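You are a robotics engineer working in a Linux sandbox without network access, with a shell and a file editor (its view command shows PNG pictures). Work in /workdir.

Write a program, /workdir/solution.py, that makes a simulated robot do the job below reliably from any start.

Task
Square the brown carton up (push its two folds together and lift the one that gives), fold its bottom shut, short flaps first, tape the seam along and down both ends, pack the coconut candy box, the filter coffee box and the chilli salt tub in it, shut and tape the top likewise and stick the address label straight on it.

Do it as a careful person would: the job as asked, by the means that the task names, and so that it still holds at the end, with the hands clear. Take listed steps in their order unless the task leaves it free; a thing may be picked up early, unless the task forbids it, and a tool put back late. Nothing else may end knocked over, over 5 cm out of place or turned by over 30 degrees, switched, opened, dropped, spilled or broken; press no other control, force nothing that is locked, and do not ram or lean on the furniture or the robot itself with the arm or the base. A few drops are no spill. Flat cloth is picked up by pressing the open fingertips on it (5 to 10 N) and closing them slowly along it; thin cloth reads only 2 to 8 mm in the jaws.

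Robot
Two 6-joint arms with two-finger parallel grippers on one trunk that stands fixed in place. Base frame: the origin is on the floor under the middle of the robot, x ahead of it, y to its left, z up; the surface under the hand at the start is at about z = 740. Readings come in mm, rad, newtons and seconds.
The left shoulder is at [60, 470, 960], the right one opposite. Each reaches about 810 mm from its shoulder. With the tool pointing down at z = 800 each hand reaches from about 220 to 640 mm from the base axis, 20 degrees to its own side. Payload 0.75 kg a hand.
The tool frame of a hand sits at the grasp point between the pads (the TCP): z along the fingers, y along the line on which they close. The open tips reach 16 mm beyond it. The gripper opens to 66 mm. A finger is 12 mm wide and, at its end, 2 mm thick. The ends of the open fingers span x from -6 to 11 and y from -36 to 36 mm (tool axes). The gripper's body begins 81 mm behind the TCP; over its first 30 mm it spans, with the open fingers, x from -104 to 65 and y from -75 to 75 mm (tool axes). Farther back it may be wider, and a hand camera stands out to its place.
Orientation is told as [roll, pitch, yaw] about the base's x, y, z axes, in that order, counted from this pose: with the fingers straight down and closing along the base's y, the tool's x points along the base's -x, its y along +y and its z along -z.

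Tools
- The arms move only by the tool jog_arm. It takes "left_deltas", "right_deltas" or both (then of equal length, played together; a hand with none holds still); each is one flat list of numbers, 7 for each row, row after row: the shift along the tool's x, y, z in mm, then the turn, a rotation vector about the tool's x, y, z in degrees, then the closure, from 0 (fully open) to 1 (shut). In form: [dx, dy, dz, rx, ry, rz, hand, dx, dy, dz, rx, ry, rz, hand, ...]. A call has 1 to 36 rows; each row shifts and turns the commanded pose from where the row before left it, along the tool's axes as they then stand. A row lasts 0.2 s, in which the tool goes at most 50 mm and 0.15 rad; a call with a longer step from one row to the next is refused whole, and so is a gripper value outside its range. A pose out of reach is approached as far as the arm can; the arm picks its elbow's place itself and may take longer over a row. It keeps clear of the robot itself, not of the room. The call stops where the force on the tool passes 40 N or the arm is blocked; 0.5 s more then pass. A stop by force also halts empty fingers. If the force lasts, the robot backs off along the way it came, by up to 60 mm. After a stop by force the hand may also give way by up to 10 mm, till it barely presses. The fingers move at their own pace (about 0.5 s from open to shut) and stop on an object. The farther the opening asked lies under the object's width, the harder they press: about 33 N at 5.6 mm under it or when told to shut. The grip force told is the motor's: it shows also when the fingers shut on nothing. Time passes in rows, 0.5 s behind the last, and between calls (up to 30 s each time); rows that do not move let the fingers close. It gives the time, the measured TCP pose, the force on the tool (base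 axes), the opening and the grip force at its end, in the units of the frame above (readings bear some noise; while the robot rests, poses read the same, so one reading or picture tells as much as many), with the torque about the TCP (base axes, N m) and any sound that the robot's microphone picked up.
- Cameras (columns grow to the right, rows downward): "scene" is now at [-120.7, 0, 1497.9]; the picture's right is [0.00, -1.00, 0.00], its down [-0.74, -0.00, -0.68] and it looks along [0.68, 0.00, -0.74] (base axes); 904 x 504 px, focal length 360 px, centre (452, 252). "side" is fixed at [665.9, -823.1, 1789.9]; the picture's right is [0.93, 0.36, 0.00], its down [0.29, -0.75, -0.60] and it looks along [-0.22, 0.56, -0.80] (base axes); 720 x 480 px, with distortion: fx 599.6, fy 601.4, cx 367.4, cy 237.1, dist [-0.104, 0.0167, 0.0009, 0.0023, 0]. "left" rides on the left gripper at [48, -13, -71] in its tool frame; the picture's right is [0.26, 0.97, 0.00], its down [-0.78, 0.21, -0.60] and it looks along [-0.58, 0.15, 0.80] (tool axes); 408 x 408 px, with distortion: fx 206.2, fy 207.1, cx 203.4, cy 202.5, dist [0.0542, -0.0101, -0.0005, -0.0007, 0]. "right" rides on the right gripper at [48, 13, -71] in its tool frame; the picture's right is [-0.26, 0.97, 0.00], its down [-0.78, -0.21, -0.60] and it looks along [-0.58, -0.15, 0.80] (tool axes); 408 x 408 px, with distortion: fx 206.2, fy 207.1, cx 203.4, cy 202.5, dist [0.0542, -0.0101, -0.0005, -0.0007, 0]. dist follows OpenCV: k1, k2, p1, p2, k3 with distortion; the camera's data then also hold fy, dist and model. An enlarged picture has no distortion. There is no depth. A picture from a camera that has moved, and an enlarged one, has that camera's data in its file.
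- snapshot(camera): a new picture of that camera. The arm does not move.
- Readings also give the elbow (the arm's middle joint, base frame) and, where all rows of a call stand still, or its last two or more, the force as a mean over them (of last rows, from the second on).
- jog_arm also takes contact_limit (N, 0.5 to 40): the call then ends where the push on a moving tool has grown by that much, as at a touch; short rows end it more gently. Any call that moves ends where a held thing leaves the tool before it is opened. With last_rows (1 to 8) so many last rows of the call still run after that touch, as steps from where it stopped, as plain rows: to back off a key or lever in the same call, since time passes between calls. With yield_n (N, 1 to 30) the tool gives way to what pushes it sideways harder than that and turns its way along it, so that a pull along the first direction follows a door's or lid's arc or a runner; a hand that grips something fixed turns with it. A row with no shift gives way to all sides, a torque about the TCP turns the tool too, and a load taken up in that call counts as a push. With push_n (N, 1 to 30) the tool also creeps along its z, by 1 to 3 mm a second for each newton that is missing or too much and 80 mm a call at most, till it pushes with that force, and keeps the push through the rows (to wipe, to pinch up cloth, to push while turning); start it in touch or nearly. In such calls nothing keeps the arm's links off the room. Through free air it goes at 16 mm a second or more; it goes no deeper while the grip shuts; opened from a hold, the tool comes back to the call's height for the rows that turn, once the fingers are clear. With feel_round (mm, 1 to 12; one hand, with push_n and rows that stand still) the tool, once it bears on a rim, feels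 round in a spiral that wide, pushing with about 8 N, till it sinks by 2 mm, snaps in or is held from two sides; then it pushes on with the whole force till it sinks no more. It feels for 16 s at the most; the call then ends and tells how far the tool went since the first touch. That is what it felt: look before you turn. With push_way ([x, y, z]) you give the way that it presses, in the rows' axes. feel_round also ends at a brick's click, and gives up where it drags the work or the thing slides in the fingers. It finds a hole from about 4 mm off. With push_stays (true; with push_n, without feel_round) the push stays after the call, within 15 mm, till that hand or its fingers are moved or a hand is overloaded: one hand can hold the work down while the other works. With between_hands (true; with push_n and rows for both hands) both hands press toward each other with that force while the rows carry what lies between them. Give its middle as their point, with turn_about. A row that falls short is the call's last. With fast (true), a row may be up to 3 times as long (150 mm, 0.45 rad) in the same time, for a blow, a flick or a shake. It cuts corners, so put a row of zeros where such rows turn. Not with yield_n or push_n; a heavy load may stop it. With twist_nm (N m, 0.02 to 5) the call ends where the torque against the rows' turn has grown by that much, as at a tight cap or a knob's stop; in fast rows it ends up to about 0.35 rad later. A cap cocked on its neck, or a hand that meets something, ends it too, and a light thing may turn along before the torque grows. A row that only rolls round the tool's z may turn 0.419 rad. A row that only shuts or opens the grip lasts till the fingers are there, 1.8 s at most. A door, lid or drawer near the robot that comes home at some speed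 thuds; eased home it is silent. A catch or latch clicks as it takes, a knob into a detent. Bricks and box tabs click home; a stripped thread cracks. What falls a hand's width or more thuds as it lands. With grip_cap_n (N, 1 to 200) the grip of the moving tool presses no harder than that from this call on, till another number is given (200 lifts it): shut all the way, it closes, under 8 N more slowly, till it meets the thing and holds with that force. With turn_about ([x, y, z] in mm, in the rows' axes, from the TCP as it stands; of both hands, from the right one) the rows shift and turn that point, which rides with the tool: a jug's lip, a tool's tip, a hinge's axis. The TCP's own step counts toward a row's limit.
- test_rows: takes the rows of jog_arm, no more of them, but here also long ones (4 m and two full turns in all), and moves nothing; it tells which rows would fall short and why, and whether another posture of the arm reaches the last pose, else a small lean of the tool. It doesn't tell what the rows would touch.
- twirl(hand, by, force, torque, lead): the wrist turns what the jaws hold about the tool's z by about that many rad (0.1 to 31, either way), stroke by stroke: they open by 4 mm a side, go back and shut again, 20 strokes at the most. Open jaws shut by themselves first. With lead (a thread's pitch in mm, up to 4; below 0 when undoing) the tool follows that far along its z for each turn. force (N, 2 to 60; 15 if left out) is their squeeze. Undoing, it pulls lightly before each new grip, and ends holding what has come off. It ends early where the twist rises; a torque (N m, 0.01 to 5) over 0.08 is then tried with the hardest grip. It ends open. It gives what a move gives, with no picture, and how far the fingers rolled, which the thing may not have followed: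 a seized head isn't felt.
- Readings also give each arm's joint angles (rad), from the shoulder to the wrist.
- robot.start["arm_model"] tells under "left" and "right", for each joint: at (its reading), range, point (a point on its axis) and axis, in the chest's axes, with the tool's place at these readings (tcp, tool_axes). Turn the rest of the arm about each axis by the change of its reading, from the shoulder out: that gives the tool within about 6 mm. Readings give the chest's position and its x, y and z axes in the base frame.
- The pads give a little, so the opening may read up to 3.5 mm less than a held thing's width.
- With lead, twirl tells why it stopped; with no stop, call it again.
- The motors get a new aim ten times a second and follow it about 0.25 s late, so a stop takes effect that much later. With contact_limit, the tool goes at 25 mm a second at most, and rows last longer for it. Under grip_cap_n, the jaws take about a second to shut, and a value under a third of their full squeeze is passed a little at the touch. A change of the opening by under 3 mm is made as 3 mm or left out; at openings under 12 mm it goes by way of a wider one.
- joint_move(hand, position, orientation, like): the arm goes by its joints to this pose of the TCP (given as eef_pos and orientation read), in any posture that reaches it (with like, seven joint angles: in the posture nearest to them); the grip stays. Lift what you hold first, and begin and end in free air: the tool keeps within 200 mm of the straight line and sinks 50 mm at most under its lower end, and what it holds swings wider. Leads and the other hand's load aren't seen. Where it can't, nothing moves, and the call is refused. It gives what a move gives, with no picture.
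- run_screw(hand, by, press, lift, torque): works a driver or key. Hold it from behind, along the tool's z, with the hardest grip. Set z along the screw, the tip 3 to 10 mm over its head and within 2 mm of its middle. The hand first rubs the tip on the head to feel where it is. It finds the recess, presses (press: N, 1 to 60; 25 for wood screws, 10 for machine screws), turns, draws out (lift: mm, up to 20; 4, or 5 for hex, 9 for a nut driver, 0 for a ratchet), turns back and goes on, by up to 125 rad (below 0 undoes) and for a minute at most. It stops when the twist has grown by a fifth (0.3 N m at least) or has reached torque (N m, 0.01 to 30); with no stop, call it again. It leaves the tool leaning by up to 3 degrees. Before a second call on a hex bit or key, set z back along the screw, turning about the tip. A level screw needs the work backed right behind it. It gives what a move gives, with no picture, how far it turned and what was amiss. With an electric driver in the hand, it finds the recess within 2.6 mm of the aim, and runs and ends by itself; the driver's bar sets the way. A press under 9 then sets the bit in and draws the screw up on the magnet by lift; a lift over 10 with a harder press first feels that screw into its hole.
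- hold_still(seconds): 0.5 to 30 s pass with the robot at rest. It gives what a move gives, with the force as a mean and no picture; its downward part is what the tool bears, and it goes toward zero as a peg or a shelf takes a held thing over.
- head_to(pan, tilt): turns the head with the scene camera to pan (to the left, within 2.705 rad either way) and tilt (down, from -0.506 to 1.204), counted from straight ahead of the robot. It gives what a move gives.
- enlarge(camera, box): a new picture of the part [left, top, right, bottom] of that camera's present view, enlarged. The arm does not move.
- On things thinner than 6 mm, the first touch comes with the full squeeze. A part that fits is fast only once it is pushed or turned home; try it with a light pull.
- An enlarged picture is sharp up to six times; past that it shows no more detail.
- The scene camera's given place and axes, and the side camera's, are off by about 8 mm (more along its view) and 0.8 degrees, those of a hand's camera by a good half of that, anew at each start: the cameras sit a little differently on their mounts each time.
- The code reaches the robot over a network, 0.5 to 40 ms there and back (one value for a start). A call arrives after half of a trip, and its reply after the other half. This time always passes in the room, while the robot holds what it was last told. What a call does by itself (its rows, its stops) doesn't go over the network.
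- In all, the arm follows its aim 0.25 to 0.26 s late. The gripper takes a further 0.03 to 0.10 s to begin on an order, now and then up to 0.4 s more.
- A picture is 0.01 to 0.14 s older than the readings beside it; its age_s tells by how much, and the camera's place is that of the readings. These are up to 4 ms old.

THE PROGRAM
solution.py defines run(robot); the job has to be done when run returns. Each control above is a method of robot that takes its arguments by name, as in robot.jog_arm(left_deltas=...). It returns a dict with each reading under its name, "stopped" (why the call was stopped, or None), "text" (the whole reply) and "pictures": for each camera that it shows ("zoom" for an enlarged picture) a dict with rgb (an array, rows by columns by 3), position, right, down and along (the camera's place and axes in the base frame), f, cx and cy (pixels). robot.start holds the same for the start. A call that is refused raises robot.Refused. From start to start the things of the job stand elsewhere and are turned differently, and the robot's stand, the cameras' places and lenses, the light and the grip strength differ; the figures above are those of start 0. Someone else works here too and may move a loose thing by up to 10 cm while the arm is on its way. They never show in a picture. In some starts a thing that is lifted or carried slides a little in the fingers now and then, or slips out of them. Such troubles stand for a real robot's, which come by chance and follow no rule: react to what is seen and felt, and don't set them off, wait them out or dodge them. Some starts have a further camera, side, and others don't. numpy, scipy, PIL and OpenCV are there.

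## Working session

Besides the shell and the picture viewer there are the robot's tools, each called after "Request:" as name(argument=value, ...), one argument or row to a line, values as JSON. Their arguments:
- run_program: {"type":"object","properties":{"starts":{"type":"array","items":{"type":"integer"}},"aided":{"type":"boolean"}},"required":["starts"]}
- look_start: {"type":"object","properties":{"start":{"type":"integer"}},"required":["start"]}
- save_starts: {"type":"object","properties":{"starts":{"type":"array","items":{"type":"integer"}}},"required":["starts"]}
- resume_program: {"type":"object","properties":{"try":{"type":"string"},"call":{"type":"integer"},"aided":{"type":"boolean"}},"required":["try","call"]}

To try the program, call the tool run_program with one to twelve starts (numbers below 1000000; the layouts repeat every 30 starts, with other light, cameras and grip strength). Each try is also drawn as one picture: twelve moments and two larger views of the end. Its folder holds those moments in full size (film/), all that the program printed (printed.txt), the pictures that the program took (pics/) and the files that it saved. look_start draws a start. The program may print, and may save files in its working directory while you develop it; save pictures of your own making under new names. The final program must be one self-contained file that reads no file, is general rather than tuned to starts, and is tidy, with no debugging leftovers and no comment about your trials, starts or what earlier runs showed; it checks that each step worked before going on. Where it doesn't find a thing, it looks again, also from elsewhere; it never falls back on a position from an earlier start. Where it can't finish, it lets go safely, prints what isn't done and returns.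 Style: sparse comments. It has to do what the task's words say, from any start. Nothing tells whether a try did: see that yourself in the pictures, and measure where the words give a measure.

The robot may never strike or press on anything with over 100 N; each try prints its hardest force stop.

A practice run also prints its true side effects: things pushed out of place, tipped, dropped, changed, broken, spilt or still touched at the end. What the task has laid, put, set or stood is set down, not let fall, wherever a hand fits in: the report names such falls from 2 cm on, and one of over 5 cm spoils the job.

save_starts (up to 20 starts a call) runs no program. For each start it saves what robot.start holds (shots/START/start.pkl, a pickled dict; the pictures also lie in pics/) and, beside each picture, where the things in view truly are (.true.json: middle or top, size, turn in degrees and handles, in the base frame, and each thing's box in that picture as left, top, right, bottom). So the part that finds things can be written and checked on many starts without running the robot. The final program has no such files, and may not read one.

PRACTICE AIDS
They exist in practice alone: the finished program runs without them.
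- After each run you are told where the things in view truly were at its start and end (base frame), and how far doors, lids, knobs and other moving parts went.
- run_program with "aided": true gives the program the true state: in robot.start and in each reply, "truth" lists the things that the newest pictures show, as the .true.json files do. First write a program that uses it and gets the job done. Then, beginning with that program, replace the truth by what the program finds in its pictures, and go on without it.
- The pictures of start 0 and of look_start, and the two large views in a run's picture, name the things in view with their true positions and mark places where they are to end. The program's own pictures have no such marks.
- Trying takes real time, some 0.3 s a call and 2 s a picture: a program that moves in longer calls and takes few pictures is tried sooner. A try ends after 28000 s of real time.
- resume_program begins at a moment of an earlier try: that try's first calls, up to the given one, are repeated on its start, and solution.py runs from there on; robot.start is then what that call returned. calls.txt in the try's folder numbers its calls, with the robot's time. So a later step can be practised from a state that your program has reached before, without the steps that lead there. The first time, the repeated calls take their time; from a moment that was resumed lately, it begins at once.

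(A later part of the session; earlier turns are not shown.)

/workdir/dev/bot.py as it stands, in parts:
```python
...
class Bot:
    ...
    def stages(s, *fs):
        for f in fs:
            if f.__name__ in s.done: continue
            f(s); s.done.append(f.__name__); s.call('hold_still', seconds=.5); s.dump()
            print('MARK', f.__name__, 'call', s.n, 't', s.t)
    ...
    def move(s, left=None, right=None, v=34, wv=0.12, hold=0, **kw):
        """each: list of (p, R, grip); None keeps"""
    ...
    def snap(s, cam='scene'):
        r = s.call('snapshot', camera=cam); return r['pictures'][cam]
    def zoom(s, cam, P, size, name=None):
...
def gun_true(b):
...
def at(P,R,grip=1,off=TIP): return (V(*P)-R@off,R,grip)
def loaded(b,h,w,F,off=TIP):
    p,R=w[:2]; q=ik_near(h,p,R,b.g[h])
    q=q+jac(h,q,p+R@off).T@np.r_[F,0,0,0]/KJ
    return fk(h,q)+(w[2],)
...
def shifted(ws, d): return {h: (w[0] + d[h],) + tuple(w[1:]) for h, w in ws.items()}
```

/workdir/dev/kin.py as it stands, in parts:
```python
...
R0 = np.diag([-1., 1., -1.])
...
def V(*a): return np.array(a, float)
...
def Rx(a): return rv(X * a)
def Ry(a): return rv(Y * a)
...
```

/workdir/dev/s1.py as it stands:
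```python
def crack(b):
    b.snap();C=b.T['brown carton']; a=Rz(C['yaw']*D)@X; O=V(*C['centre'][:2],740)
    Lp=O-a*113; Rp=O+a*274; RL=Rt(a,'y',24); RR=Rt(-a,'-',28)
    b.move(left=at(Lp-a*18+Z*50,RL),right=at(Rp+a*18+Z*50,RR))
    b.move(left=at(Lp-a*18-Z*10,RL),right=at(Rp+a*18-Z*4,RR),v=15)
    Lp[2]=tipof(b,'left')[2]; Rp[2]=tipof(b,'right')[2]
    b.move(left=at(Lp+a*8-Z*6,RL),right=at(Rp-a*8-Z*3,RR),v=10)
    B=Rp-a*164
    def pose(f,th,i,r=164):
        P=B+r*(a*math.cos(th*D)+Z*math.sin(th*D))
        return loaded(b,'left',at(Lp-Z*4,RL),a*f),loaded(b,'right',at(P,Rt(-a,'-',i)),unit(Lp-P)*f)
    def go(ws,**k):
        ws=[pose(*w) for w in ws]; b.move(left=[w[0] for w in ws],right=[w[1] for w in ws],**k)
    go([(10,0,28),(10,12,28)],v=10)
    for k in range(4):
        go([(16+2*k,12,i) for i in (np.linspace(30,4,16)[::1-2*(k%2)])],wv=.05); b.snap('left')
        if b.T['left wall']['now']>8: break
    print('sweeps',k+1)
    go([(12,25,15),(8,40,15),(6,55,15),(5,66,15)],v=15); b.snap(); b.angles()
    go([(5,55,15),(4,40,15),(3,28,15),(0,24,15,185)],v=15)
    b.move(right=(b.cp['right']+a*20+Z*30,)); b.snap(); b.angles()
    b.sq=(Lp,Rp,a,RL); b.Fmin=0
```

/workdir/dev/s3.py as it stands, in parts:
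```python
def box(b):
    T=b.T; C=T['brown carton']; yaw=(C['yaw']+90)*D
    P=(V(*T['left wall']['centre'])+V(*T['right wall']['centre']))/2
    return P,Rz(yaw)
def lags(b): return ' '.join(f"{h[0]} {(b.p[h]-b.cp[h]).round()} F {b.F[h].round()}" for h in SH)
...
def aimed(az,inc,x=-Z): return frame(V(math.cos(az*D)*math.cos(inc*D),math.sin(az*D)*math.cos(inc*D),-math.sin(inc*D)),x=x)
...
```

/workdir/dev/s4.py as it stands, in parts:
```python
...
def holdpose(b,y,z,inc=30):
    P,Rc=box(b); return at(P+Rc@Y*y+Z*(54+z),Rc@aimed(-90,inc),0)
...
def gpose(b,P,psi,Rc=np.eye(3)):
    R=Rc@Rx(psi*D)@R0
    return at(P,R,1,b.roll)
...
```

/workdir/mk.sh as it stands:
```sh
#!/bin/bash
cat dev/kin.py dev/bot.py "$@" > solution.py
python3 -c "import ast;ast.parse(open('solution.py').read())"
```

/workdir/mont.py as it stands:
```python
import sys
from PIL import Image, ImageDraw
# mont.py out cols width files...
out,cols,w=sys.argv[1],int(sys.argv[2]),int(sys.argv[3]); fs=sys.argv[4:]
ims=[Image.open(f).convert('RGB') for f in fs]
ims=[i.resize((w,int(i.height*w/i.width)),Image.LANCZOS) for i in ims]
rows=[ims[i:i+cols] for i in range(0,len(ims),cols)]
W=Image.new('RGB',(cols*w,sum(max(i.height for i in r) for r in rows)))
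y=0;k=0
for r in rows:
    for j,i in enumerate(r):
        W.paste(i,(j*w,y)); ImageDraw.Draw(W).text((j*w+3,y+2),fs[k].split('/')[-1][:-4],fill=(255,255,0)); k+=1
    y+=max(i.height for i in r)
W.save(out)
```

```bash
cd /workdir; r=runs/041_start16; python3 mont.py v/a.png 3 600 $r/u1c.png $r/u2c.png $r/u3c.png $r/u4c.png $r/u5c.png $r/u6c.png $r/u3i.png $r/u5i.png $r/u6i.png
```

```text
(no output)
```

View /workdir/v/a.png

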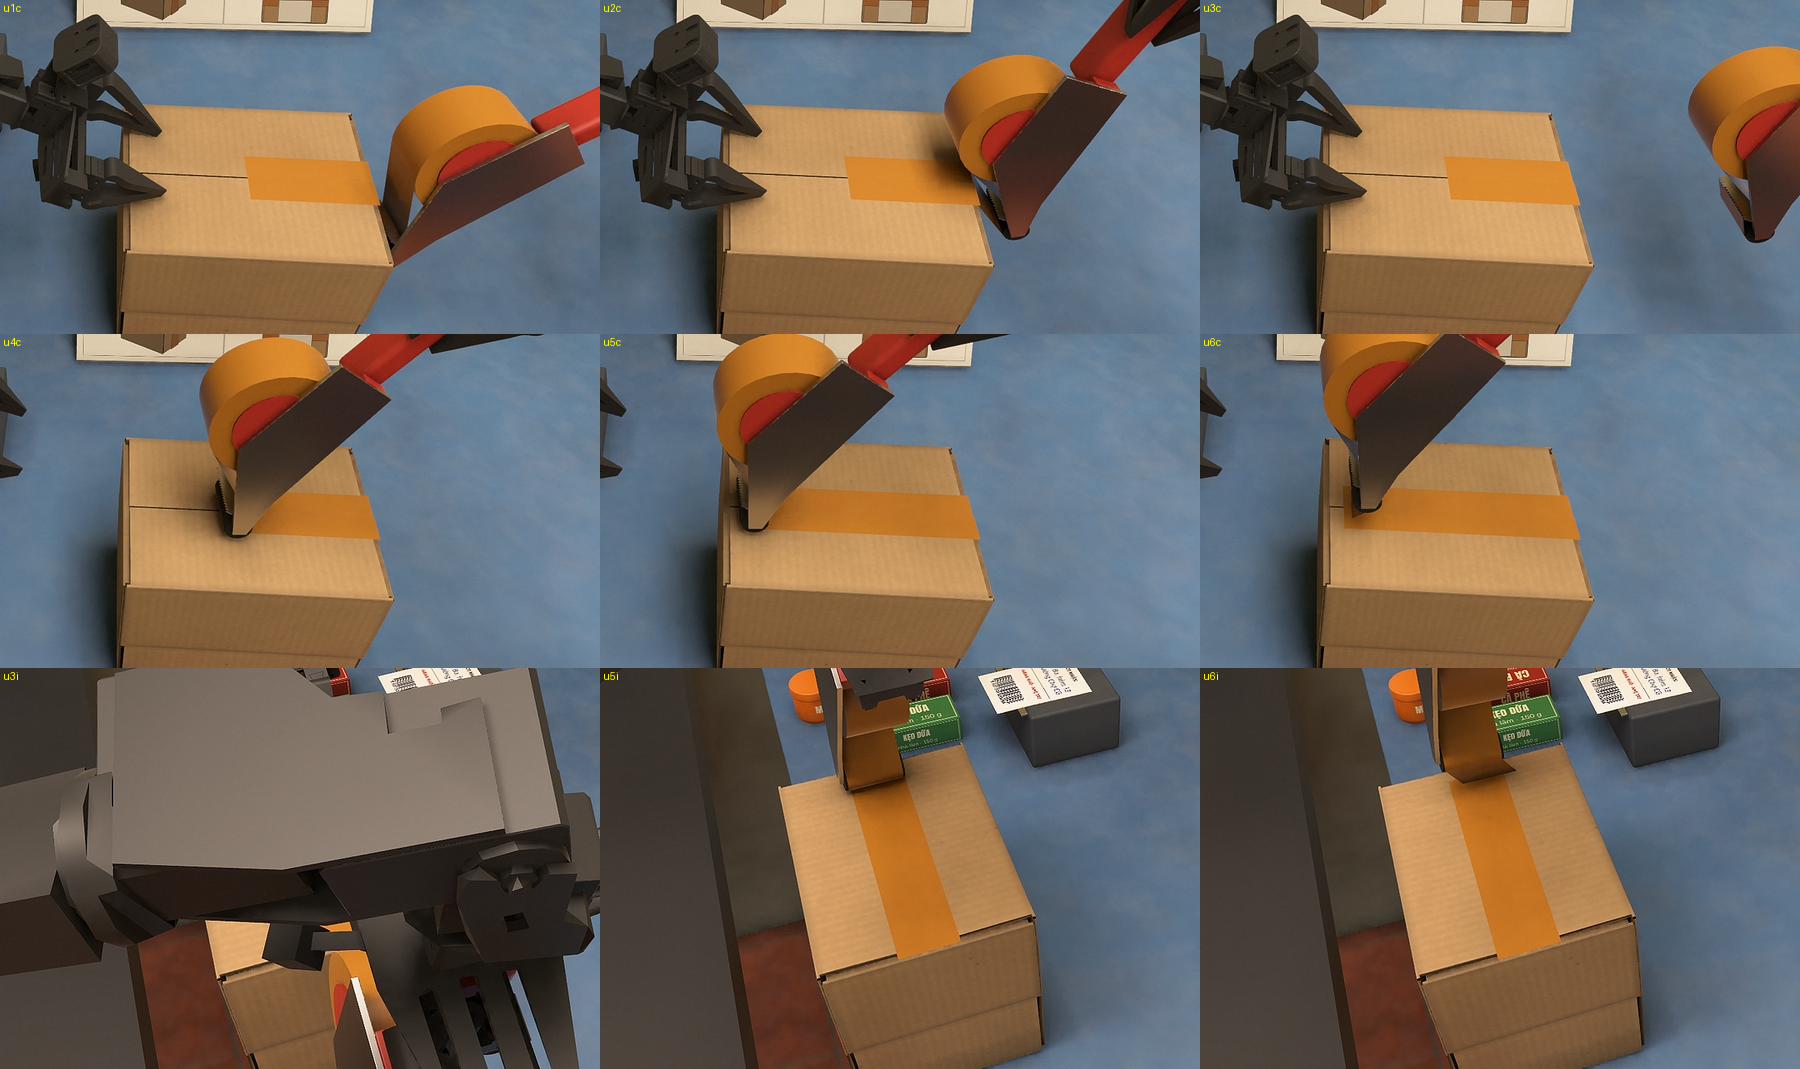

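```bash
cd /workdir
cat >> dev/s4.py <<'E'
def heard(r): return [l[7:] for l in r['text'].split('\n') if 'heard' in l.lower()]
def rtrue(b):
    b.snap(); C,R=gun_true(b); P2,R2=box(b); return R2.T@(C+R@V(140,-50,0)-P2-Z*66.5),R
def tsv(b,x,y,z,psi=40,n=2,mask=(1,1,1),F=None,tag=None,v=15,lean=0):
    P,Rc=b.bx; top=P+Z*66.5; w=V(x,y,z); H=[]
    for i in range(n):
        R=Rc@Rx(psi*D)@Ry(-lean*D)@R0
        g=(top+Rc@(w+b.cor)-Rc@Rx(psi*D)@R0@b.roll,R,1)
        if F is not None: g=loaded(b,'right',g,F,b.roll)
        H+=heard(b.move(right=g,v=v,wv=.08,hold=1)); p,Rg=rtrue(b)
        if i<n-1: b.cor=b.cor+(w-p)*V(*mask)*.9
    print(f'#{b.n}',w,psi,'got',p.round(1),'psi %.0f tilt %.0f'%(math.atan2(Rg[1,0],-Rg[2,0])/D,math.asin(Rg[0,0])/D),'F',b.F['right'].round(),H,'' if abs(box(b)[0]-P).max()<2 else box(b)[0])
    if tag:
        for c in tag[2:]: b.zoom({'c':'scene','i':'side'}[c],top-Y*40,300,tag[:2]+c)
def tape4(b):
    b.bx=box(b); b.roll=V(9,-47,243); b.cor=V(0,0,0); P,Rc=b.bx
    b.move(right=gpose(b,P+V(0,-150,160),40))
    for k,(x,y) in enumerate(((30,25),(-25,-5),(20,-35),(-16,-65))):
        tsv(b,x,y,12,n=3); tsv(b,x,y,0,n=1,F=-Z*6,tag=f'a{k}c'); tsv(b,x,y,22,n=1)
    tsv(b,0,-100,12,n=3)
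    for z in (7,4,2,0): tsv(b,0,-100,z)
    tsv(b,0,-100,20,n=1,tag='b0c'); tsv(b,0,-145,10,50,n=1); tsv(b,0,-140,-45,50,n=3)
    for y in (-132,-129,-126,-123): tsv(b,0,y,-45,50,mask=(1,1,1) if y<-124 else (1,0,1))
    for z in (-55,-65,-75,-85): tsv(b,0,-121,z,50,mask=(1,0,1))
    tsv(b,0,-150,-60,50,n=1); tsv(b,0,-160,60,30,n=1); tsv(b,150,-100,100,10,n=1,tag='b1ci',v=30)
E
cat > dev/r.py <<'E'
def run(robot):
    b=Bot(robot); b.stages(crack,square,stand,shorts,crease,longs,gun,holdf,tape4)
E
./mk.sh dev/s1.py dev/s2.py dev/s3.py dev/s4.py dev/r.py
```

```text
(no output)
```

Request:
resume_program(
  try="runs/039_start16",
  call=194,
  aided=true,
)

```text
start 16: the program ran to its end; ended at 345 s after 119 calls; force stops 0; side effects: parcel back bottom is still touched; parcel front bottom is still touched; parcel gun is still touched; picture: runs/042_start16/film.png
truly, at the start (base frame, mm): brown carton middle [450.0, -120.0, 742.0], turned -90.0 degrees; coconut candy box middle [414.0, 209.0, 757.0], turned 0.0 degrees; brown carton inside top [405.0, -120.0, 823.0], turned -90.0 degrees; filter coffee box middle [431.0, 281.0, 760.0], turned 179.0 degrees; chilli salt tub middle [314.0, 302.0, 763.0], turned 32.0 degrees; address label middle [555.0, 160.0, 815.0], turned -90.0 degrees; brown carton left bottom flap middle [363.0, -90.0, 748.0], turned to 0.0 degrees (shut 90.0, open 0.0); brown carton front bottom flap middle [359.0, -120.0, 742.0], turned to 0.0 degrees (shut 90.0, open 0.0); brown carton left wall middle [450.0, -90.0, 748.0], turned to 2.0 degrees (shut 90.0, open 0.0); brown carton back bottom flap middle [359.0, -280.0, 751.0], turned to 0.0 degrees (shut 90.0, open 0.0); brown carton left top flap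 middle [537.0, -90.0, 748.0], turned to 0.0 degrees (shut 90.0, open 0.0); brown carton back wall middle [450.0, -280.0, 751.0], turned to 178.0 degrees (shut 90.0, open 0.0); brown carton right bottom flap middle [363.0, -310.0, 745.0], turned to -0.0 degrees (shut 90.0, open 0.0); brown carton front top flap middle [541.0, -120.0, 742.0], turned to 0.0 degrees (shut 90.0, open 0.0); label feeder middle [581.0, 160.0, 777.0], turned -90.0 degrees; brown carton right wall middle [450.0, -310.0, 745.0], turned to 2.0 degrees (shut 90.0, open 0.0)
truly, at the end (base frame, mm): brown carton middle [253.0, -151.0, 867.0], turned -91.0 degrees; coconut candy box middle [414.0, 209.0, 757.0], turned 0.0 degrees; brown carton inside top [334.0, -153.0, 914.0], turned -91.0 degrees; filter coffee box middle [431.0, 281.0, 760.0], turned 179.0 degrees; chilli salt tub middle [314.0, 302.0, 763.0], turned 32.0 degrees; address label middle [555.0, 160.0, 815.0], turned -90.0 degrees; brown carton left bottom flap middle [336.0, -80.0, 905.0], turned to 105.4 degrees (shut 90.0, open 0.0); brown carton left wall middle [338.0, -41.0, 869.0], turned to 90.0 degrees (shut 90.0, open 0.0); brown carton back bottom flap middle [375.0, -153.0, 920.0], turned to 91.2 degrees (shut 90.0, open 0.0); brown carton front bottom flap middle [293.0, -152.0, 918.0], turned to 91.2 degrees (shut 90.0, open 0.0); red tape gun middle [414.0, -287.0, 1163.0], turned 104.0 degrees; brown carton back wall middle [417.0, -154.0, 871.0], turned to 90.0 degrees (shut 90.0, open 0.0); brown carton left top flap middle [340.0, -42.0, 782.0], turned to 1.5 degrees (shut 90.0, open 0.0); brown carton right bottom flap middle [332.0, -225.0, 905.0], turned to 105.2 degrees (shut 90.0, open 0.0); brown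 carton back top flap middle [418.0, -155.0, 780.0], turned to 1.6 degrees (shut 90.0, open 0.0); brown carton front top flap middle [255.0, -151.0, 776.0], turned to -0.7 degrees (shut 90.0, open 0.0)
truly, parts that move: brown carton left bottom flap turns from 90 (shut) to 0 (open) degrees: 0 at the start, 0 to 105.4 on the way, 105.4 at the end; brown carton front bottom flap turns from 90 (shut) to 0 (open) degrees: 0 at the start, 0 to 91.2 on the way, 91.2 at the end; brown carton left wall turns from 90 (shut) to 0 (open) degrees: 2 at the start, 2 to 90.1 on the way, 90 at the end; brown carton back bottom flap turns from 90 (shut) to 0 (open) degrees: 0 at the start, 0 to 91.2 on the way, 91.2 at the end; brown carton left top flap turns from 90 (shut) to 0 (open) degrees: 0 at the start, 0 to 1.5 on the way, 1.5 at the end; brown carton back wall turns from 90 (shut) to 0 (open) degrees: 178 at the start, 89.8 to 178 on the way, 90 at the end; brown carton right bottom flap turns from 90 (shut) to 0 (open) degrees: -0 at the start, -0 to 105.2 on the way, 105.2 at the end; brown carton front top flap turns from 90 (shut) to 0 (open) degrees: 0 at the start, -0.7 to 0 on the way, -0.7 at the end
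20. -35.  12.] 40 got [ 21.4 -34.6  12.4] psi 35 tilt -5 F [ -9.  -0. -12.] [] 
#225 [ 20. -35.   0.] 40 got [ 21.6 -32.6   1.1] psi 35 tilt -6 F [ 5. -0. 11.] [] 
#228 [ 20. -35.  22.] 40 got [ 22.1 -36.7  21.5] psi 35 tilt -5 F [ -8.  -2. -12.] [] 
#234 [-16. -65.  12.] 40 got [-14.8 -66.3  12.8] psi 35 tilt -6 F [6. 2. 2.] [] 
#236 [-16. -65.   0.] 40 got [-16.  -69.4  -0.5] psi 35 tilt -6 F [4. 0. 9.] ['rip'] 
#239 [-16. -65.  22.] 40 got [-14.7 -67.3  22.5] psi 35 tilt -6 F [ -8.  -0. -12.] [] 
#245 [   0. -100.   12.] 40 got [  0.2 -99.1  13. ] psi 35 tilt -7 F [-5.  0. -8.] [] 
#249 [   0. -100.    7.] 40 got [ -2.8 -99.3   6.2] psi 35 tilt -7 F [9. 1. 0.] [] 
#253 [   0. -100.    4.] 40 got [  -2.  -100.3    2.7] psi 35 tilt -7 F [ 2.  2. -5.] [] 
#257 [   0. -100.    2.] 40 got [ -1.1 -99.3   3. ] psi 35 tilt -7 F [7. 0. 1.] [] 
#261 [   0. -100.    0.] 40 got [ -1.2 -98.2   0.3] psi 35 tilt -7 F [8. 0. 3.] [] 
#263 [   0. -100.   20.] 40 got [  -0.6 -102.2   19.7] psi 35 tilt -7 F [ -9.   1. -11.] [] 
#266 [   0. -145.   10.] 50 got [ -10.7 -145.7    8.8] psi 45 tilt -8 F [1. 0. 0.] [] 
#272 [   0. -140.  -45.] 50 got [   0.3 -141.7  -45.2] psi 45 tilt -8 F [-7.  1. -8.] [] 
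#276 [   0. -132.  -45.] 50 got [  -1.4 -129.9  -44.7] psi 45 tilt -9 F [ 9. -4. -1.] [] 
#280 [   0. -129.  -45.] 50 got [  -0.9 -127.7  -45.2] psi 45 tilt -8 F [-0. -1. -6.] [] 
#284 [   0. -126.  -45.] 50 got [   0.7 -127.8  -46.8] psi 44 tilt -8 F [ 1. -4. -4.] [] 
#288 [   0. -123.  -45.] 50 got [   1.3 -128.6  -47.7] psi 43 tilt -8 F [ 4. -3. -8.] ['snap'] 
#292 [   0. -121.  -55.] 50 got [   2.6 -128.2  -57.3] psi 43 tilt -7 F [ 9. -4. -1.] [] 
#296 [   0. -121.  -65.] 50 got [   0.7 -127.5  -67.4] psi 43 tilt -7 F [ 8. -4. -2.] [] 
#300 [   0. -121.  -75.] 50 got [   0.2 -128.4  -75.8] psi 42 tilt -7 F [ 4. -3. -2.] [] 
#304 [   0. -121.  -85.] 50 got [   0.2 -129.5  -84.4] psi 43 tilt -7 F [ 2. -5.  2.] [] 
#306 [   0. -150.  -60.] 50 got [  -2.  -152.4  -58.9] psi 43 tilt -7 F [-7.  4. -8.] [] 
#308 [   0. -160.   60.] 30 got [  15.1 -163.    70.9] psi 24 tilt -5 F [ -9.  -1. -13.] [] 
UNREACHABLE right [ 414. -327. 1267.]
UNREACHABLE right [ 433. -309. 1274.]
UNREACHABLE right [ 452. -291. 1281.]
UNREACHABLE right [ 471. -273. 1287.]
UNREACHABLE right [ 490. -256. 1294.]
UNREACHABLE right [ 509. -238. 1301.]
UNREACHABLE right [ 509. -238. 1301.]
#310 [ 150. -100.  100.] 10 got [  66.6 -135.7   79.5] psi 19 tilt -4 F [-13.  -2. -18.] [] 
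MARK tape4 call 313 t 345.4
```

```bash
cd /workdir; r=runs/042_start16; head -12 $r/printed.txt; python3 mont.py v/a.png 3 600 $r/a0c.png $r/a1c.png $r/a2c.png $r/a3c.png $r/b0c.png $r/b1i.png
```

```text
restored ../039_start16/state.pkl 194 ['crack', 'square', 'stand', 'shorts', 'crease', 'longs', 'gun', 'holdf']
#201 [30. 25. 12.] 40 got [32.6 24.7 12.3] psi 35 tilt -4 F [ -9.  -4. -12.] [] 
#203 [30. 25.  0.] 40 got [30.4 28.8  1.2] psi 36 tilt -5 F [ 6.  1. 10.] [] 
#206 [30. 25. 22.] 40 got [31.  25.6 22.3] psi 35 tilt -5 F [ -8.  -3. -13.] [] 
#212 [-25.  -5.  12.] 40 got [-24.3  -3.1  13.9] psi 35 tilt -5 F [8. 2. 1.] [] 
#214 [-25.  -5.   0.] 40 got [-27.3 -10.5  -1. ] psi 34 tilt -5 F [6. 1. 8.] [] 
#217 [-25.  -5.  22.] 40 got [-25.5  -6.2  25.6] psi 35 tilt -4 F [ -7.  -3. -13.] [] 
#223 [ 20. -35.  12.] 40 got [ 21.4 -34.6  12.4] psi 35 tilt -5 F [ -9.  -0. -12.] [] 
#225 [ 20. -35.   0.] 40 got [ 21.6 -32.6   1.1] psi 35 tilt -6 F [ 5. -0. 11.] [] 
#228 [ 20. -35.  22.] 40 got [ 22.1 -36.7  21.5] psi 35 tilt -5 F [ -8.  -2. -12.] [] 
#234 [-16. -65.  12.] 40 got [-14.8 -66.3  12.8] psi 35 tilt -6 F [6. 2. 2.] [] 
#236 [-16. -65.   0.] 40 got [-16.  -69.4  -0.5] psi 35 tilt -6 F [4. 0. 9.] ['rip'] 
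```

View /workdir/v/a.png

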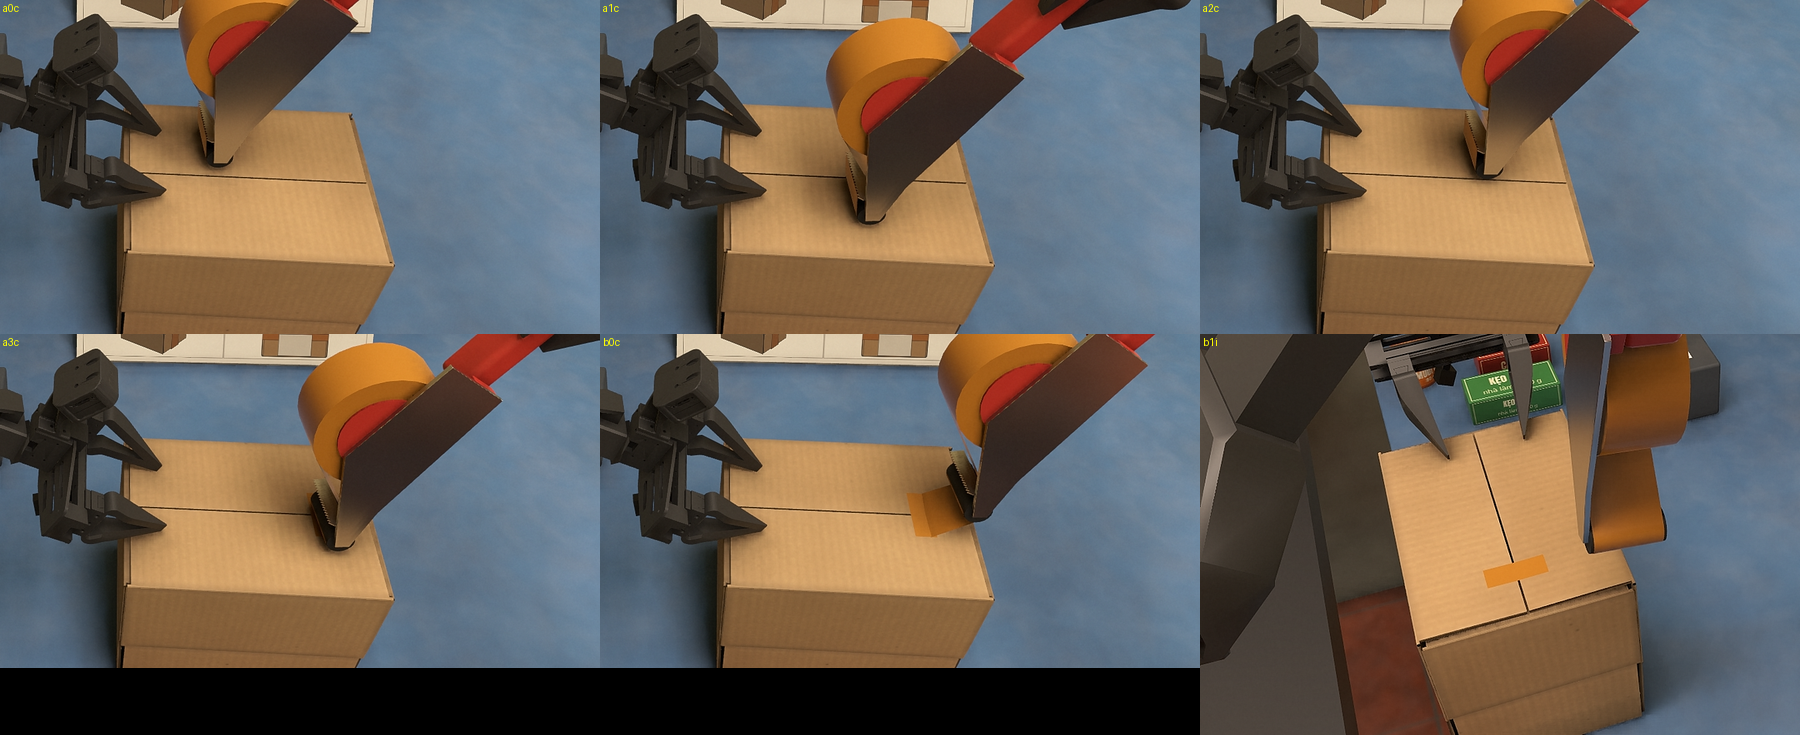

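```bash
cd /workdir
cat >> dev/s4.py <<'E'
def tape5(b):
    b.bx=box(b); b.roll=V(9,-47,243); b.cor=V(0,0,0); P,Rc=b.bx
    b.move(right=gpose(b,P+V(0,-150,160),40))
    tsv(b,0,20,12,n=2); tsv(b,0,20,0,n=1,F=-Z*6); tsv(b,0,-105,0,55,n=1,F=-Z*6); tsv(b,0,-150,5,65,n=1); tsv(b,0,-142,-35,65,n=3)
    tsv(b,0,-126,-35,65,n=1,F=Y*3); tsv(b,0,-126,-35,65,n=1,F=Y*5); tsv(b,0,-126,-15,65,n=1,F=Y*5)
    for z in (-35,-55,-65,-75,-85): tsv(b,0,-126,z,65,n=1,F=Y*5)
    tsv(b,0,-150,-60,50,n=1); tsv(b,0,-240,0,30,n=1); tsv(b,50,-100,100,20,n=1,tag='b1ci',v=30)
def tape6(b):
    P,Rc=b.bx
    w=lambda z: at(P+Rc@V(-58,10,54+z),Rc@aimed(-48,35),1)
    b.move(left=holdpose(b,75,40),v=15); b.move(left=[w(40),w(10)]); b.move(left=loaded(b,'left',w(0),-Z*12),v=10); print(lags(b))
    tsv(b,0,60,40,25,n=1,lean=15,v=30);  tsv(b,0,150,20,25,n=1,lean=20,v=30); tsv(b,0,145,-65,12,n=3,lean=20,tag='c0ci')
    tsv(b,0,126,-65,12,n=1,F=-Y*3,lean=20); tsv(b,0,126,-65,12,n=1,F=-Y*5,lean=20,tag='c1ci')
    for z,psi in ((-45,12),(-25,14),(-10,18),(0,22)): tsv(b,0,126,z,psi,n=1,F=-Y*5,lean=20)
    tsv(b,0,100,0,30,n=1,F=-Z*6,lean=10); tsv(b,0,0,0,40,n=1,F=-Z*6); tsv(b,0,-150,60,40,n=1)
    b.move(left=[w(40),shifted({0:w(120)},{0:Y*200})[0]]); tsv(b,0,-200,60,40,n=1,tag='c2ci')
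E
cat > dev/r.py <<'E'
def run(robot):
    b=Bot(robot); b.stages(crack,square,stand,shorts,crease,longs,gun,holdf,tape5,tape6)
E
./mk.sh dev/s1.py dev/s2.py dev/s3.py dev/s4.py dev/r.py
```

```text
(no output)
```

Request:
resume_program(
  try="runs/039_start16",
  call=194,
  aided=true,
)

```text
start 16: the program ran to its end; ended at 343 s after 83 calls; force stops 0; side effects: parcel gun is still touched; picture: runs/043_start16/film.png
truly, at the start (base frame, mm): brown carton middle [450.0, -120.0, 742.0], turned -90.0 degrees; coconut candy box middle [414.0, 209.0, 757.0], turned 0.0 degrees; brown carton inside top [405.0, -120.0, 823.0], turned -90.0 degrees; filter coffee box middle [431.0, 281.0, 760.0], turned 179.0 degrees; chilli salt tub middle [314.0, 302.0, 763.0], turned 32.0 degrees; address label middle [555.0, 160.0, 815.0], turned -90.0 degrees; brown carton left bottom flap middle [363.0, -90.0, 748.0], turned to 0.0 degrees (shut 90.0, open 0.0); brown carton front bottom flap middle [359.0, -120.0, 742.0], turned to 0.0 degrees (shut 90.0, open 0.0); brown carton left wall middle [450.0, -90.0, 748.0], turned to 2.0 degrees (shut 90.0, open 0.0); brown carton back bottom flap middle [359.0, -280.0, 751.0], turned to 0.0 degrees (shut 90.0, open 0.0); brown carton left top flap middle [537.0, -90.0, 748.0], turned to 0.0 degrees (shut 90.0, open 0.0); brown carton back wall middle [450.0, -280.0, 751.0], turned to 178.0 degrees (shut 90.0, open 0.0); brown carton right bottom flap middle [363.0, -310.0, 745.0], turned to -0.0 degrees (shut 90.0, open 0.0); brown carton front top flap middle [541.0, -120.0, 742.0], turned to 0.0 degrees (shut 90.0, open 0.0); label feeder middle [581.0, 160.0, 777.0], turned -90.0 degrees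; brown carton right wall middle [450.0, -310.0, 745.0], turned to 2.0 degrees (shut 90.0, open 0.0)
truly, at the end (base frame, mm): brown carton middle [253.0, -156.0, 867.0], turned -92.0 degrees; coconut candy box middle [414.0, 209.0, 757.0], turned 0.0 degrees; brown carton inside top [333.0, -158.0, 914.0], turned -92.0 degrees; filter coffee box middle [431.0, 281.0, 760.0], turned 179.0 degrees; chilli salt tub middle [314.0, 302.0, 763.0], turned 32.0 degrees; address label middle [555.0, 160.0, 815.0], turned -90.0 degrees; red tape gun middle [270.0, -418.0, 1100.0], turned 91.0 degrees; brown carton left bottom flap middle [336.0, -85.0, 906.0], turned to 104.8 degrees (shut 90.0, open 0.0); brown carton left wall middle [338.0, -46.0, 869.0], turned to 90.0 degrees (shut 90.0, open 0.0); brown carton front bottom flap middle [292.0, -157.0, 918.0], turned to 91.1 degrees (shut 90.0, open 0.0); brown carton back bottom flap middle [375.0, -159.0, 920.0], turned to 91.1 degrees (shut 90.0, open 0.0); brown carton left top flap middle [340.0, -45.0, 782.0], turned to -1.9 degrees (shut 90.0, open 0.0); brown carton back wall middle [416.0, -160.0, 872.0], turned to 90.0 degrees (shut 90.0, open 0.0); brown carton right bottom flap middle [332.0, -230.0, 906.0], turned to 103.9 degrees (shut 90.0, open 0.0); brown carton front top flap middle [255.0, -156.0, 776.0], turned to -0.7 degrees (shut 90.0, open 0.0); brown carton right wall middle [332.0, -270.0, 869.0], turned to 90.0 degrees (shut 90.0, open 0.0)
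truly, parts that move: brown carton left bottom flap turns from 90 (shut) to 0 (open) degrees: 0 at the start, 0 to 105.2 on the way, 104.8 at the end; brown carton front bottom flap turns from 90 (shut) to 0 (open) degrees: 0 at the start, 0 to 91.1 on the way, 91.1 at the end; brown carton left wall turns from 90 (shut) to 0 (open) degrees: 2 at the start, 2 to 90.1 on the way, 90 at the end; brown carton back bottom flap turns from 90 (shut) to 0 (open) degrees: 0 at the start, 0 to 91.2 on the way, 91.1 at the end; brown carton left top flap turns from 90 (shut) to 0 (open) degrees: 0 at the start, -13.2 to 1.6 on the way, -1.9 at the end; brown carton back wall turns from 90 (shut) to 0 (open) degrees: 178 at the start, 89.9 to 178 on the way, 90 at the end; brown carton right bottom flap turns from 90 (shut) to 0 (open) degrees: -0 at the start, -0 to 103.9 on the way, 103.9 at the end; brown carton front top flap turns from 90 (shut) to 0 (open) degrees: 0 at the start, -0.7 to 0 on the way, -0.7 at the end
35.] 65 got [   3.  -128.6  -42.5] psi 57 tilt -9 F [ 1. -3.  0.] [] 
#221 [   0. -126.  -55.] 65 got [  -0.2 -129.5  -63.8] psi 57 tilt -9 F [ 1. -3.  0.] [] 
#223 [   0. -126.  -65.] 65 got [   0.4 -129.3  -72.9] psi 57 tilt -9 F [ 2. -4.  0.] [] 
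#225 [   0. -126.  -75.] 65 got [  -1.2 -129.5  -83.8] psi 57 tilt -9 F [ 1. -3.  0.] [] 
#227 [   0. -126.  -85.] 65 got [  -2.8 -128.1  -92.4] psi 57 tilt -10 F [ 1. -4.  1.] [] 
#229 [   0. -150.  -60.] 50 got [  12.6 -170.   -70.6] psi 40 tilt -8 F [ -1.  -1. -11.] [] 
#231 [   0. -240.    0.] 30 got [  22.8 -261.4    4. ] psi 21 tilt -7 F [ -9.   2. -12.] ['snap'] 
LIMIT right [0.18 0.35 0.35 0.52 2.29 0.57] [0.1  0.17 0.72 0.5  2.14 0.42]
UNREACHABLE right [ 415. -309. 1280.]
UNREACHABLE right [ 421. -286. 1294.]
UNREACHABLE right [ 421. -286. 1294.]
#233 [  50. -100.  100.] 20 got [  70.3 -152.4   77. ] psi 15 tilt -5 F [-14.  -2. -18.] [] 
MARK tape5 call 236 t 306.6
l [ 2. -9. 32.] F [ 2. -5. 17.] r [-15. -52. -37.] F [ -5.  -1. -10.]
UNREACHABLE right [ 413. -263. 1283.]
UNREACHABLE right [ 405. -240. 1272.]
#241 [ 0. 60. 40.] 25 got [67.9 26.  34.4] psi 24 tilt 8 F [9. 6. 7.] [] 
#243 [  0. 150.  20.] 25 got [ 87.  118.1  24.7] psi 24 tilt 13 F [ -6. -10. -13.] [] 
UNREACHABLE right [ 376.   -6. 1132.]
UNREACHABLE right [ 376.   -6. 1132.]
#249 [  0. 145. -65.] 12 got [  1.9 144.5 -63.3] psi 12 tilt 13 F [ 6. 15.  3.] [] 
#253 [  0. 126. -65.] 12 got [  8.8 127.8 -64.4] psi 13 tilt 14 F [ 4. 16.  1.] [] [ 335. -160.  869.]
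#255 [  0. 126. -65.] 12 got [  6.9 127.2 -66.8] psi 12 tilt 13 F [ 2.  6. -5.] [] [ 334. -166.  869.]
#259 [  0. 126. -45.] 12 got [  7.3 126.2 -47.8] psi 12 tilt 12 F [ -5.  -9. -12.] [] [ 334. -167.  869.]
#261 [  0. 126. -25.] 14 got [  3.  125.6 -29.8] psi 14 tilt 12 F [ -0.   4. -10.] [] [ 334.  -167.5  869. ]
#263 [  0. 126. -10.] 18 got [  3.7 125.1 -13.4] psi 18 tilt 12 F [ 5. 14.  3.] [] [ 334.  -167.5  869. ]
#265 [  0. 126.   0.] 22 got [  5.4 118.3  -5.7] psi 22 tilt 11 F [ 4. 12.  4.] [] [ 334.  -167.5  869. ]
#267 [  0. 100.   0.] 30 got [-10.3 117.9  -5.2] psi 34 tilt 10 F [4. 7. 3.] ['rip'] [ 334.  -167.5  869. ]
#269 [0. 0. 0.] 40 got [-33.7  26.6  -3.3] psi 46 tilt 4 F [6. 3. 9.] ['rip'] [ 333.  -173.5  868.5]
#271 [   0. -150.   60.] 40 got [ -57.7 -158.    25.2] psi 39 tilt 0 F [ -4.   4. -11.] ['snap'] [ 334. -166.  869.]
#274 [   0. -200.   60.] 40 got [ -61.2 -211.1   25. ] psi 40 tilt -1 F [ -3.   4. -10.] [] [ 335. -158.  869.]
MARK tape6 call 277 t 342.9
```

```bash
cd /workdir; r=runs/043_start16; head -12 $r/printed.txt; python3 mont.py v/a.png 3 600 $r/b1i.png $r/c0c.png $r/c1c.png $r/c1i.png $r/c2c.png $r/c2i.png
```

```text
restored ../039_start16/state.pkl 194 ['crack', 'square', 'stand', 'shorts', 'crease', 'longs', 'gun', 'holdf']
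#199 [ 0. 20. 12.] 40 got [ 2.3 21.3  9.6] psi 35 tilt -5 F [ -8.  -4. -12.] [] 
#201 [ 0. 20.  0.] 40 got [ 0.5 24.3 -0.8] psi 36 tilt -5 F [ 4.  0. 10.] ['rip'] 
#203 [   0. -105.    0.] 55 got [-17.1 -99.5  -1.8] psi 52 tilt -7 F [1. 1. 4.] ['rip, rip, rip'] 
#205 [   0. -150.    5.] 65 got [ -25.5 -144.1   -0.3] psi 60 tilt -8 F [-6.  6. -7.] [] 
#211 [   0. -142.  -35.] 65 got [   0.8 -141.7  -36.2] psi 60 tilt -9 F [-8.  5. -7.] [] 
#213 [   0. -126.  -35.] 65 got [   0.4 -128.8  -40.5] psi 59 tilt -9 F [ 7. -8. -4.] [] 
#215 [   0. -126.  -35.] 65 got [   0.  -129.7  -43.7] psi 58 tilt -9 F [ 5. -7. -6.] [] 
#217 [   0. -126.  -15.] 65 got [   1.  -128.7  -24.7] psi 58 tilt -9 F [ -0.  -2. -10.] [] 
#219 [   0. -126.  -35.] 65 got [   3.  -128.6  -42.5] psi 57 tilt -9 F [ 1. -3.  0.] [] 
#221 [   0. -126.  -55.] 65 got [  -0.2 -129.5  -63.8] psi 57 tilt -9 F [ 1. -3.  0.] [] 
#223 [   0. -126.  -65.] 65 got [   0.4 -129.3  -72.9] psi 57 tilt -9 F [ 2. -4.  0.] [] 
```

View /workdir/v/a.png

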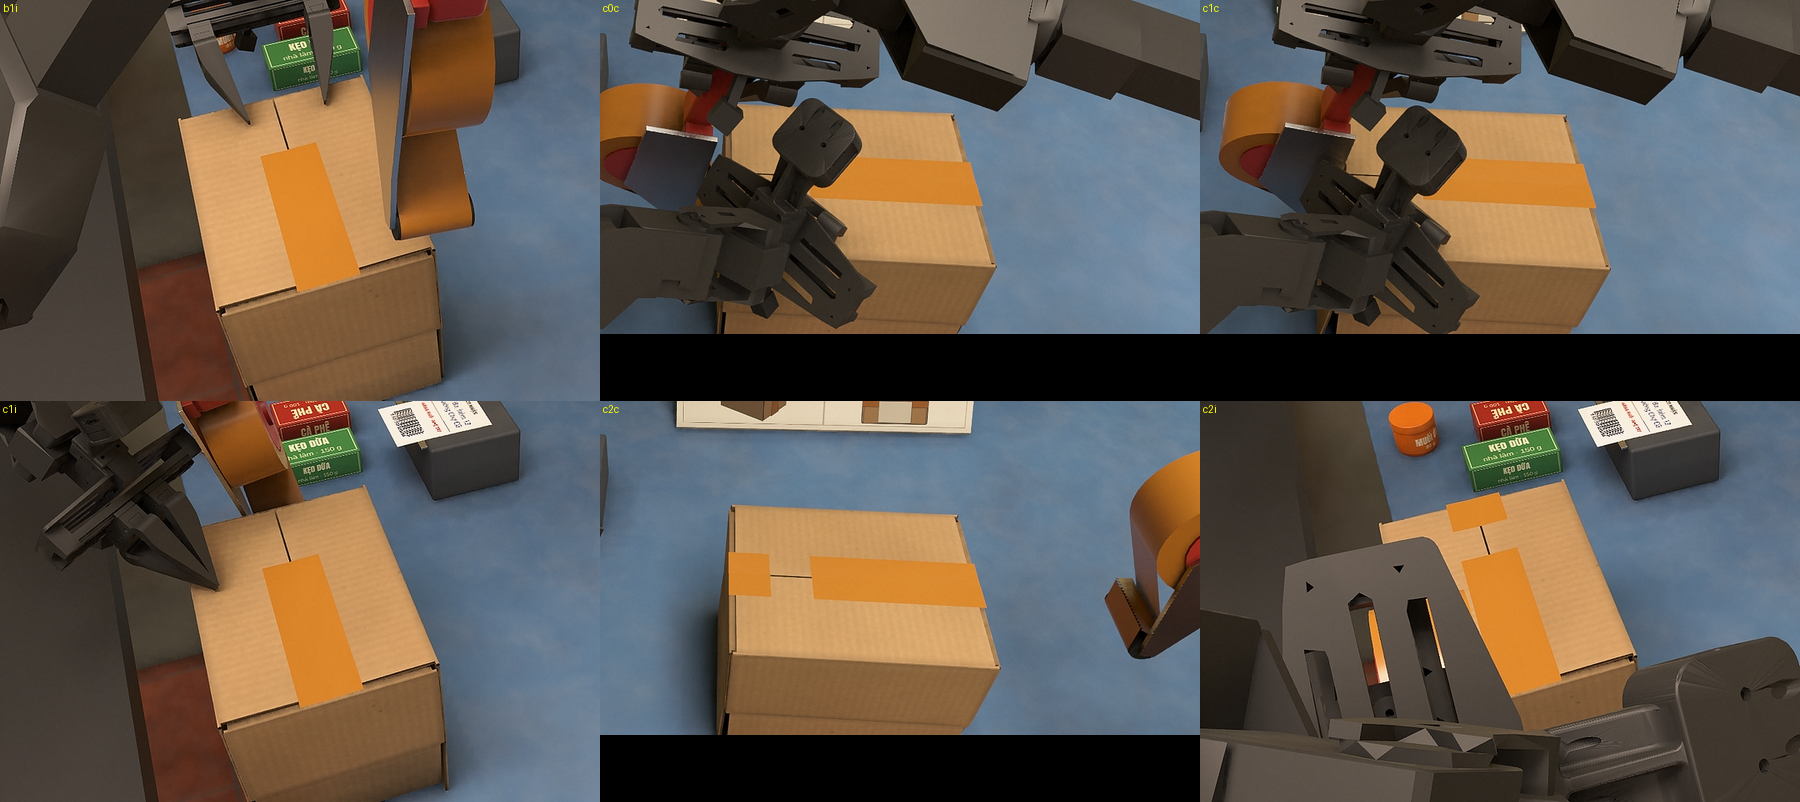

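```bash
cd /workdir
python3 - <<'E'
s=open('dev/s4.py').read()
s=s.replace("g=(top+Rc@(w+b.cor)-Rc@Rx(psi*D)@R0@b.roll,R,1)","g=(top+Rc@(w+b.cor)-R@b.roll,R,1)").replace("v=15,lean=0)","v=15,lean=6)")
s=s.replace("'psi %.0f tilt %.0f'%(math.atan2(Rg[1,0],-Rg[2,0])/D,math.asin(Rg[0,0])/D)","'psi %.0f'%(math.atan2(Rg[1,0],-Rg[2,0])/D),'ax',(Rc.T@Rg[:,2]/D).round()[1:]")
s+='''
def tape7(b):
    b.bx=box(b); b.roll=V(9,-47,243); b.cor=V(0,0,0); P,Rc=b.bx
    b.move(left=loaded(b,'left',holdpose(b,75,0),-Z*22),v=10)
    tsv(b,0,-110,0,50,n=1,F=-Z*5); tsv(b,0,-150,5,65,n=1); tsv(b,0,-142,-35,65,n=3)
    for psi in (65,80,95,110):
        tsv(b,0,-142,-35,psi,n=2)
        for f in (5,10): tsv(b,0,-126,-35,psi,n=1,F=Y*f,mask=(1,0,1))
        tsv(b,0,-126,-55,psi,n=1,F=Y*10)
    tsv(b,0,-150,-60,80,n=1); tsv(b,0,-240,0,30,n=1); tsv(b,30,-180,80,30,n=1,tag='b1i',v=30)
'''
open('dev/s4.py','w').write(s)
E
cat > dev/r.py <<'E'
def run(robot):
    b=Bot(robot); b.stages(crack,square,stand,shorts,crease,longs,gun,holdf,tape1,tape7)
E
./mk.sh dev/s1.py dev/s2.py dev/s3.py dev/s4.py dev/r.py
```

```text
(no output)
```

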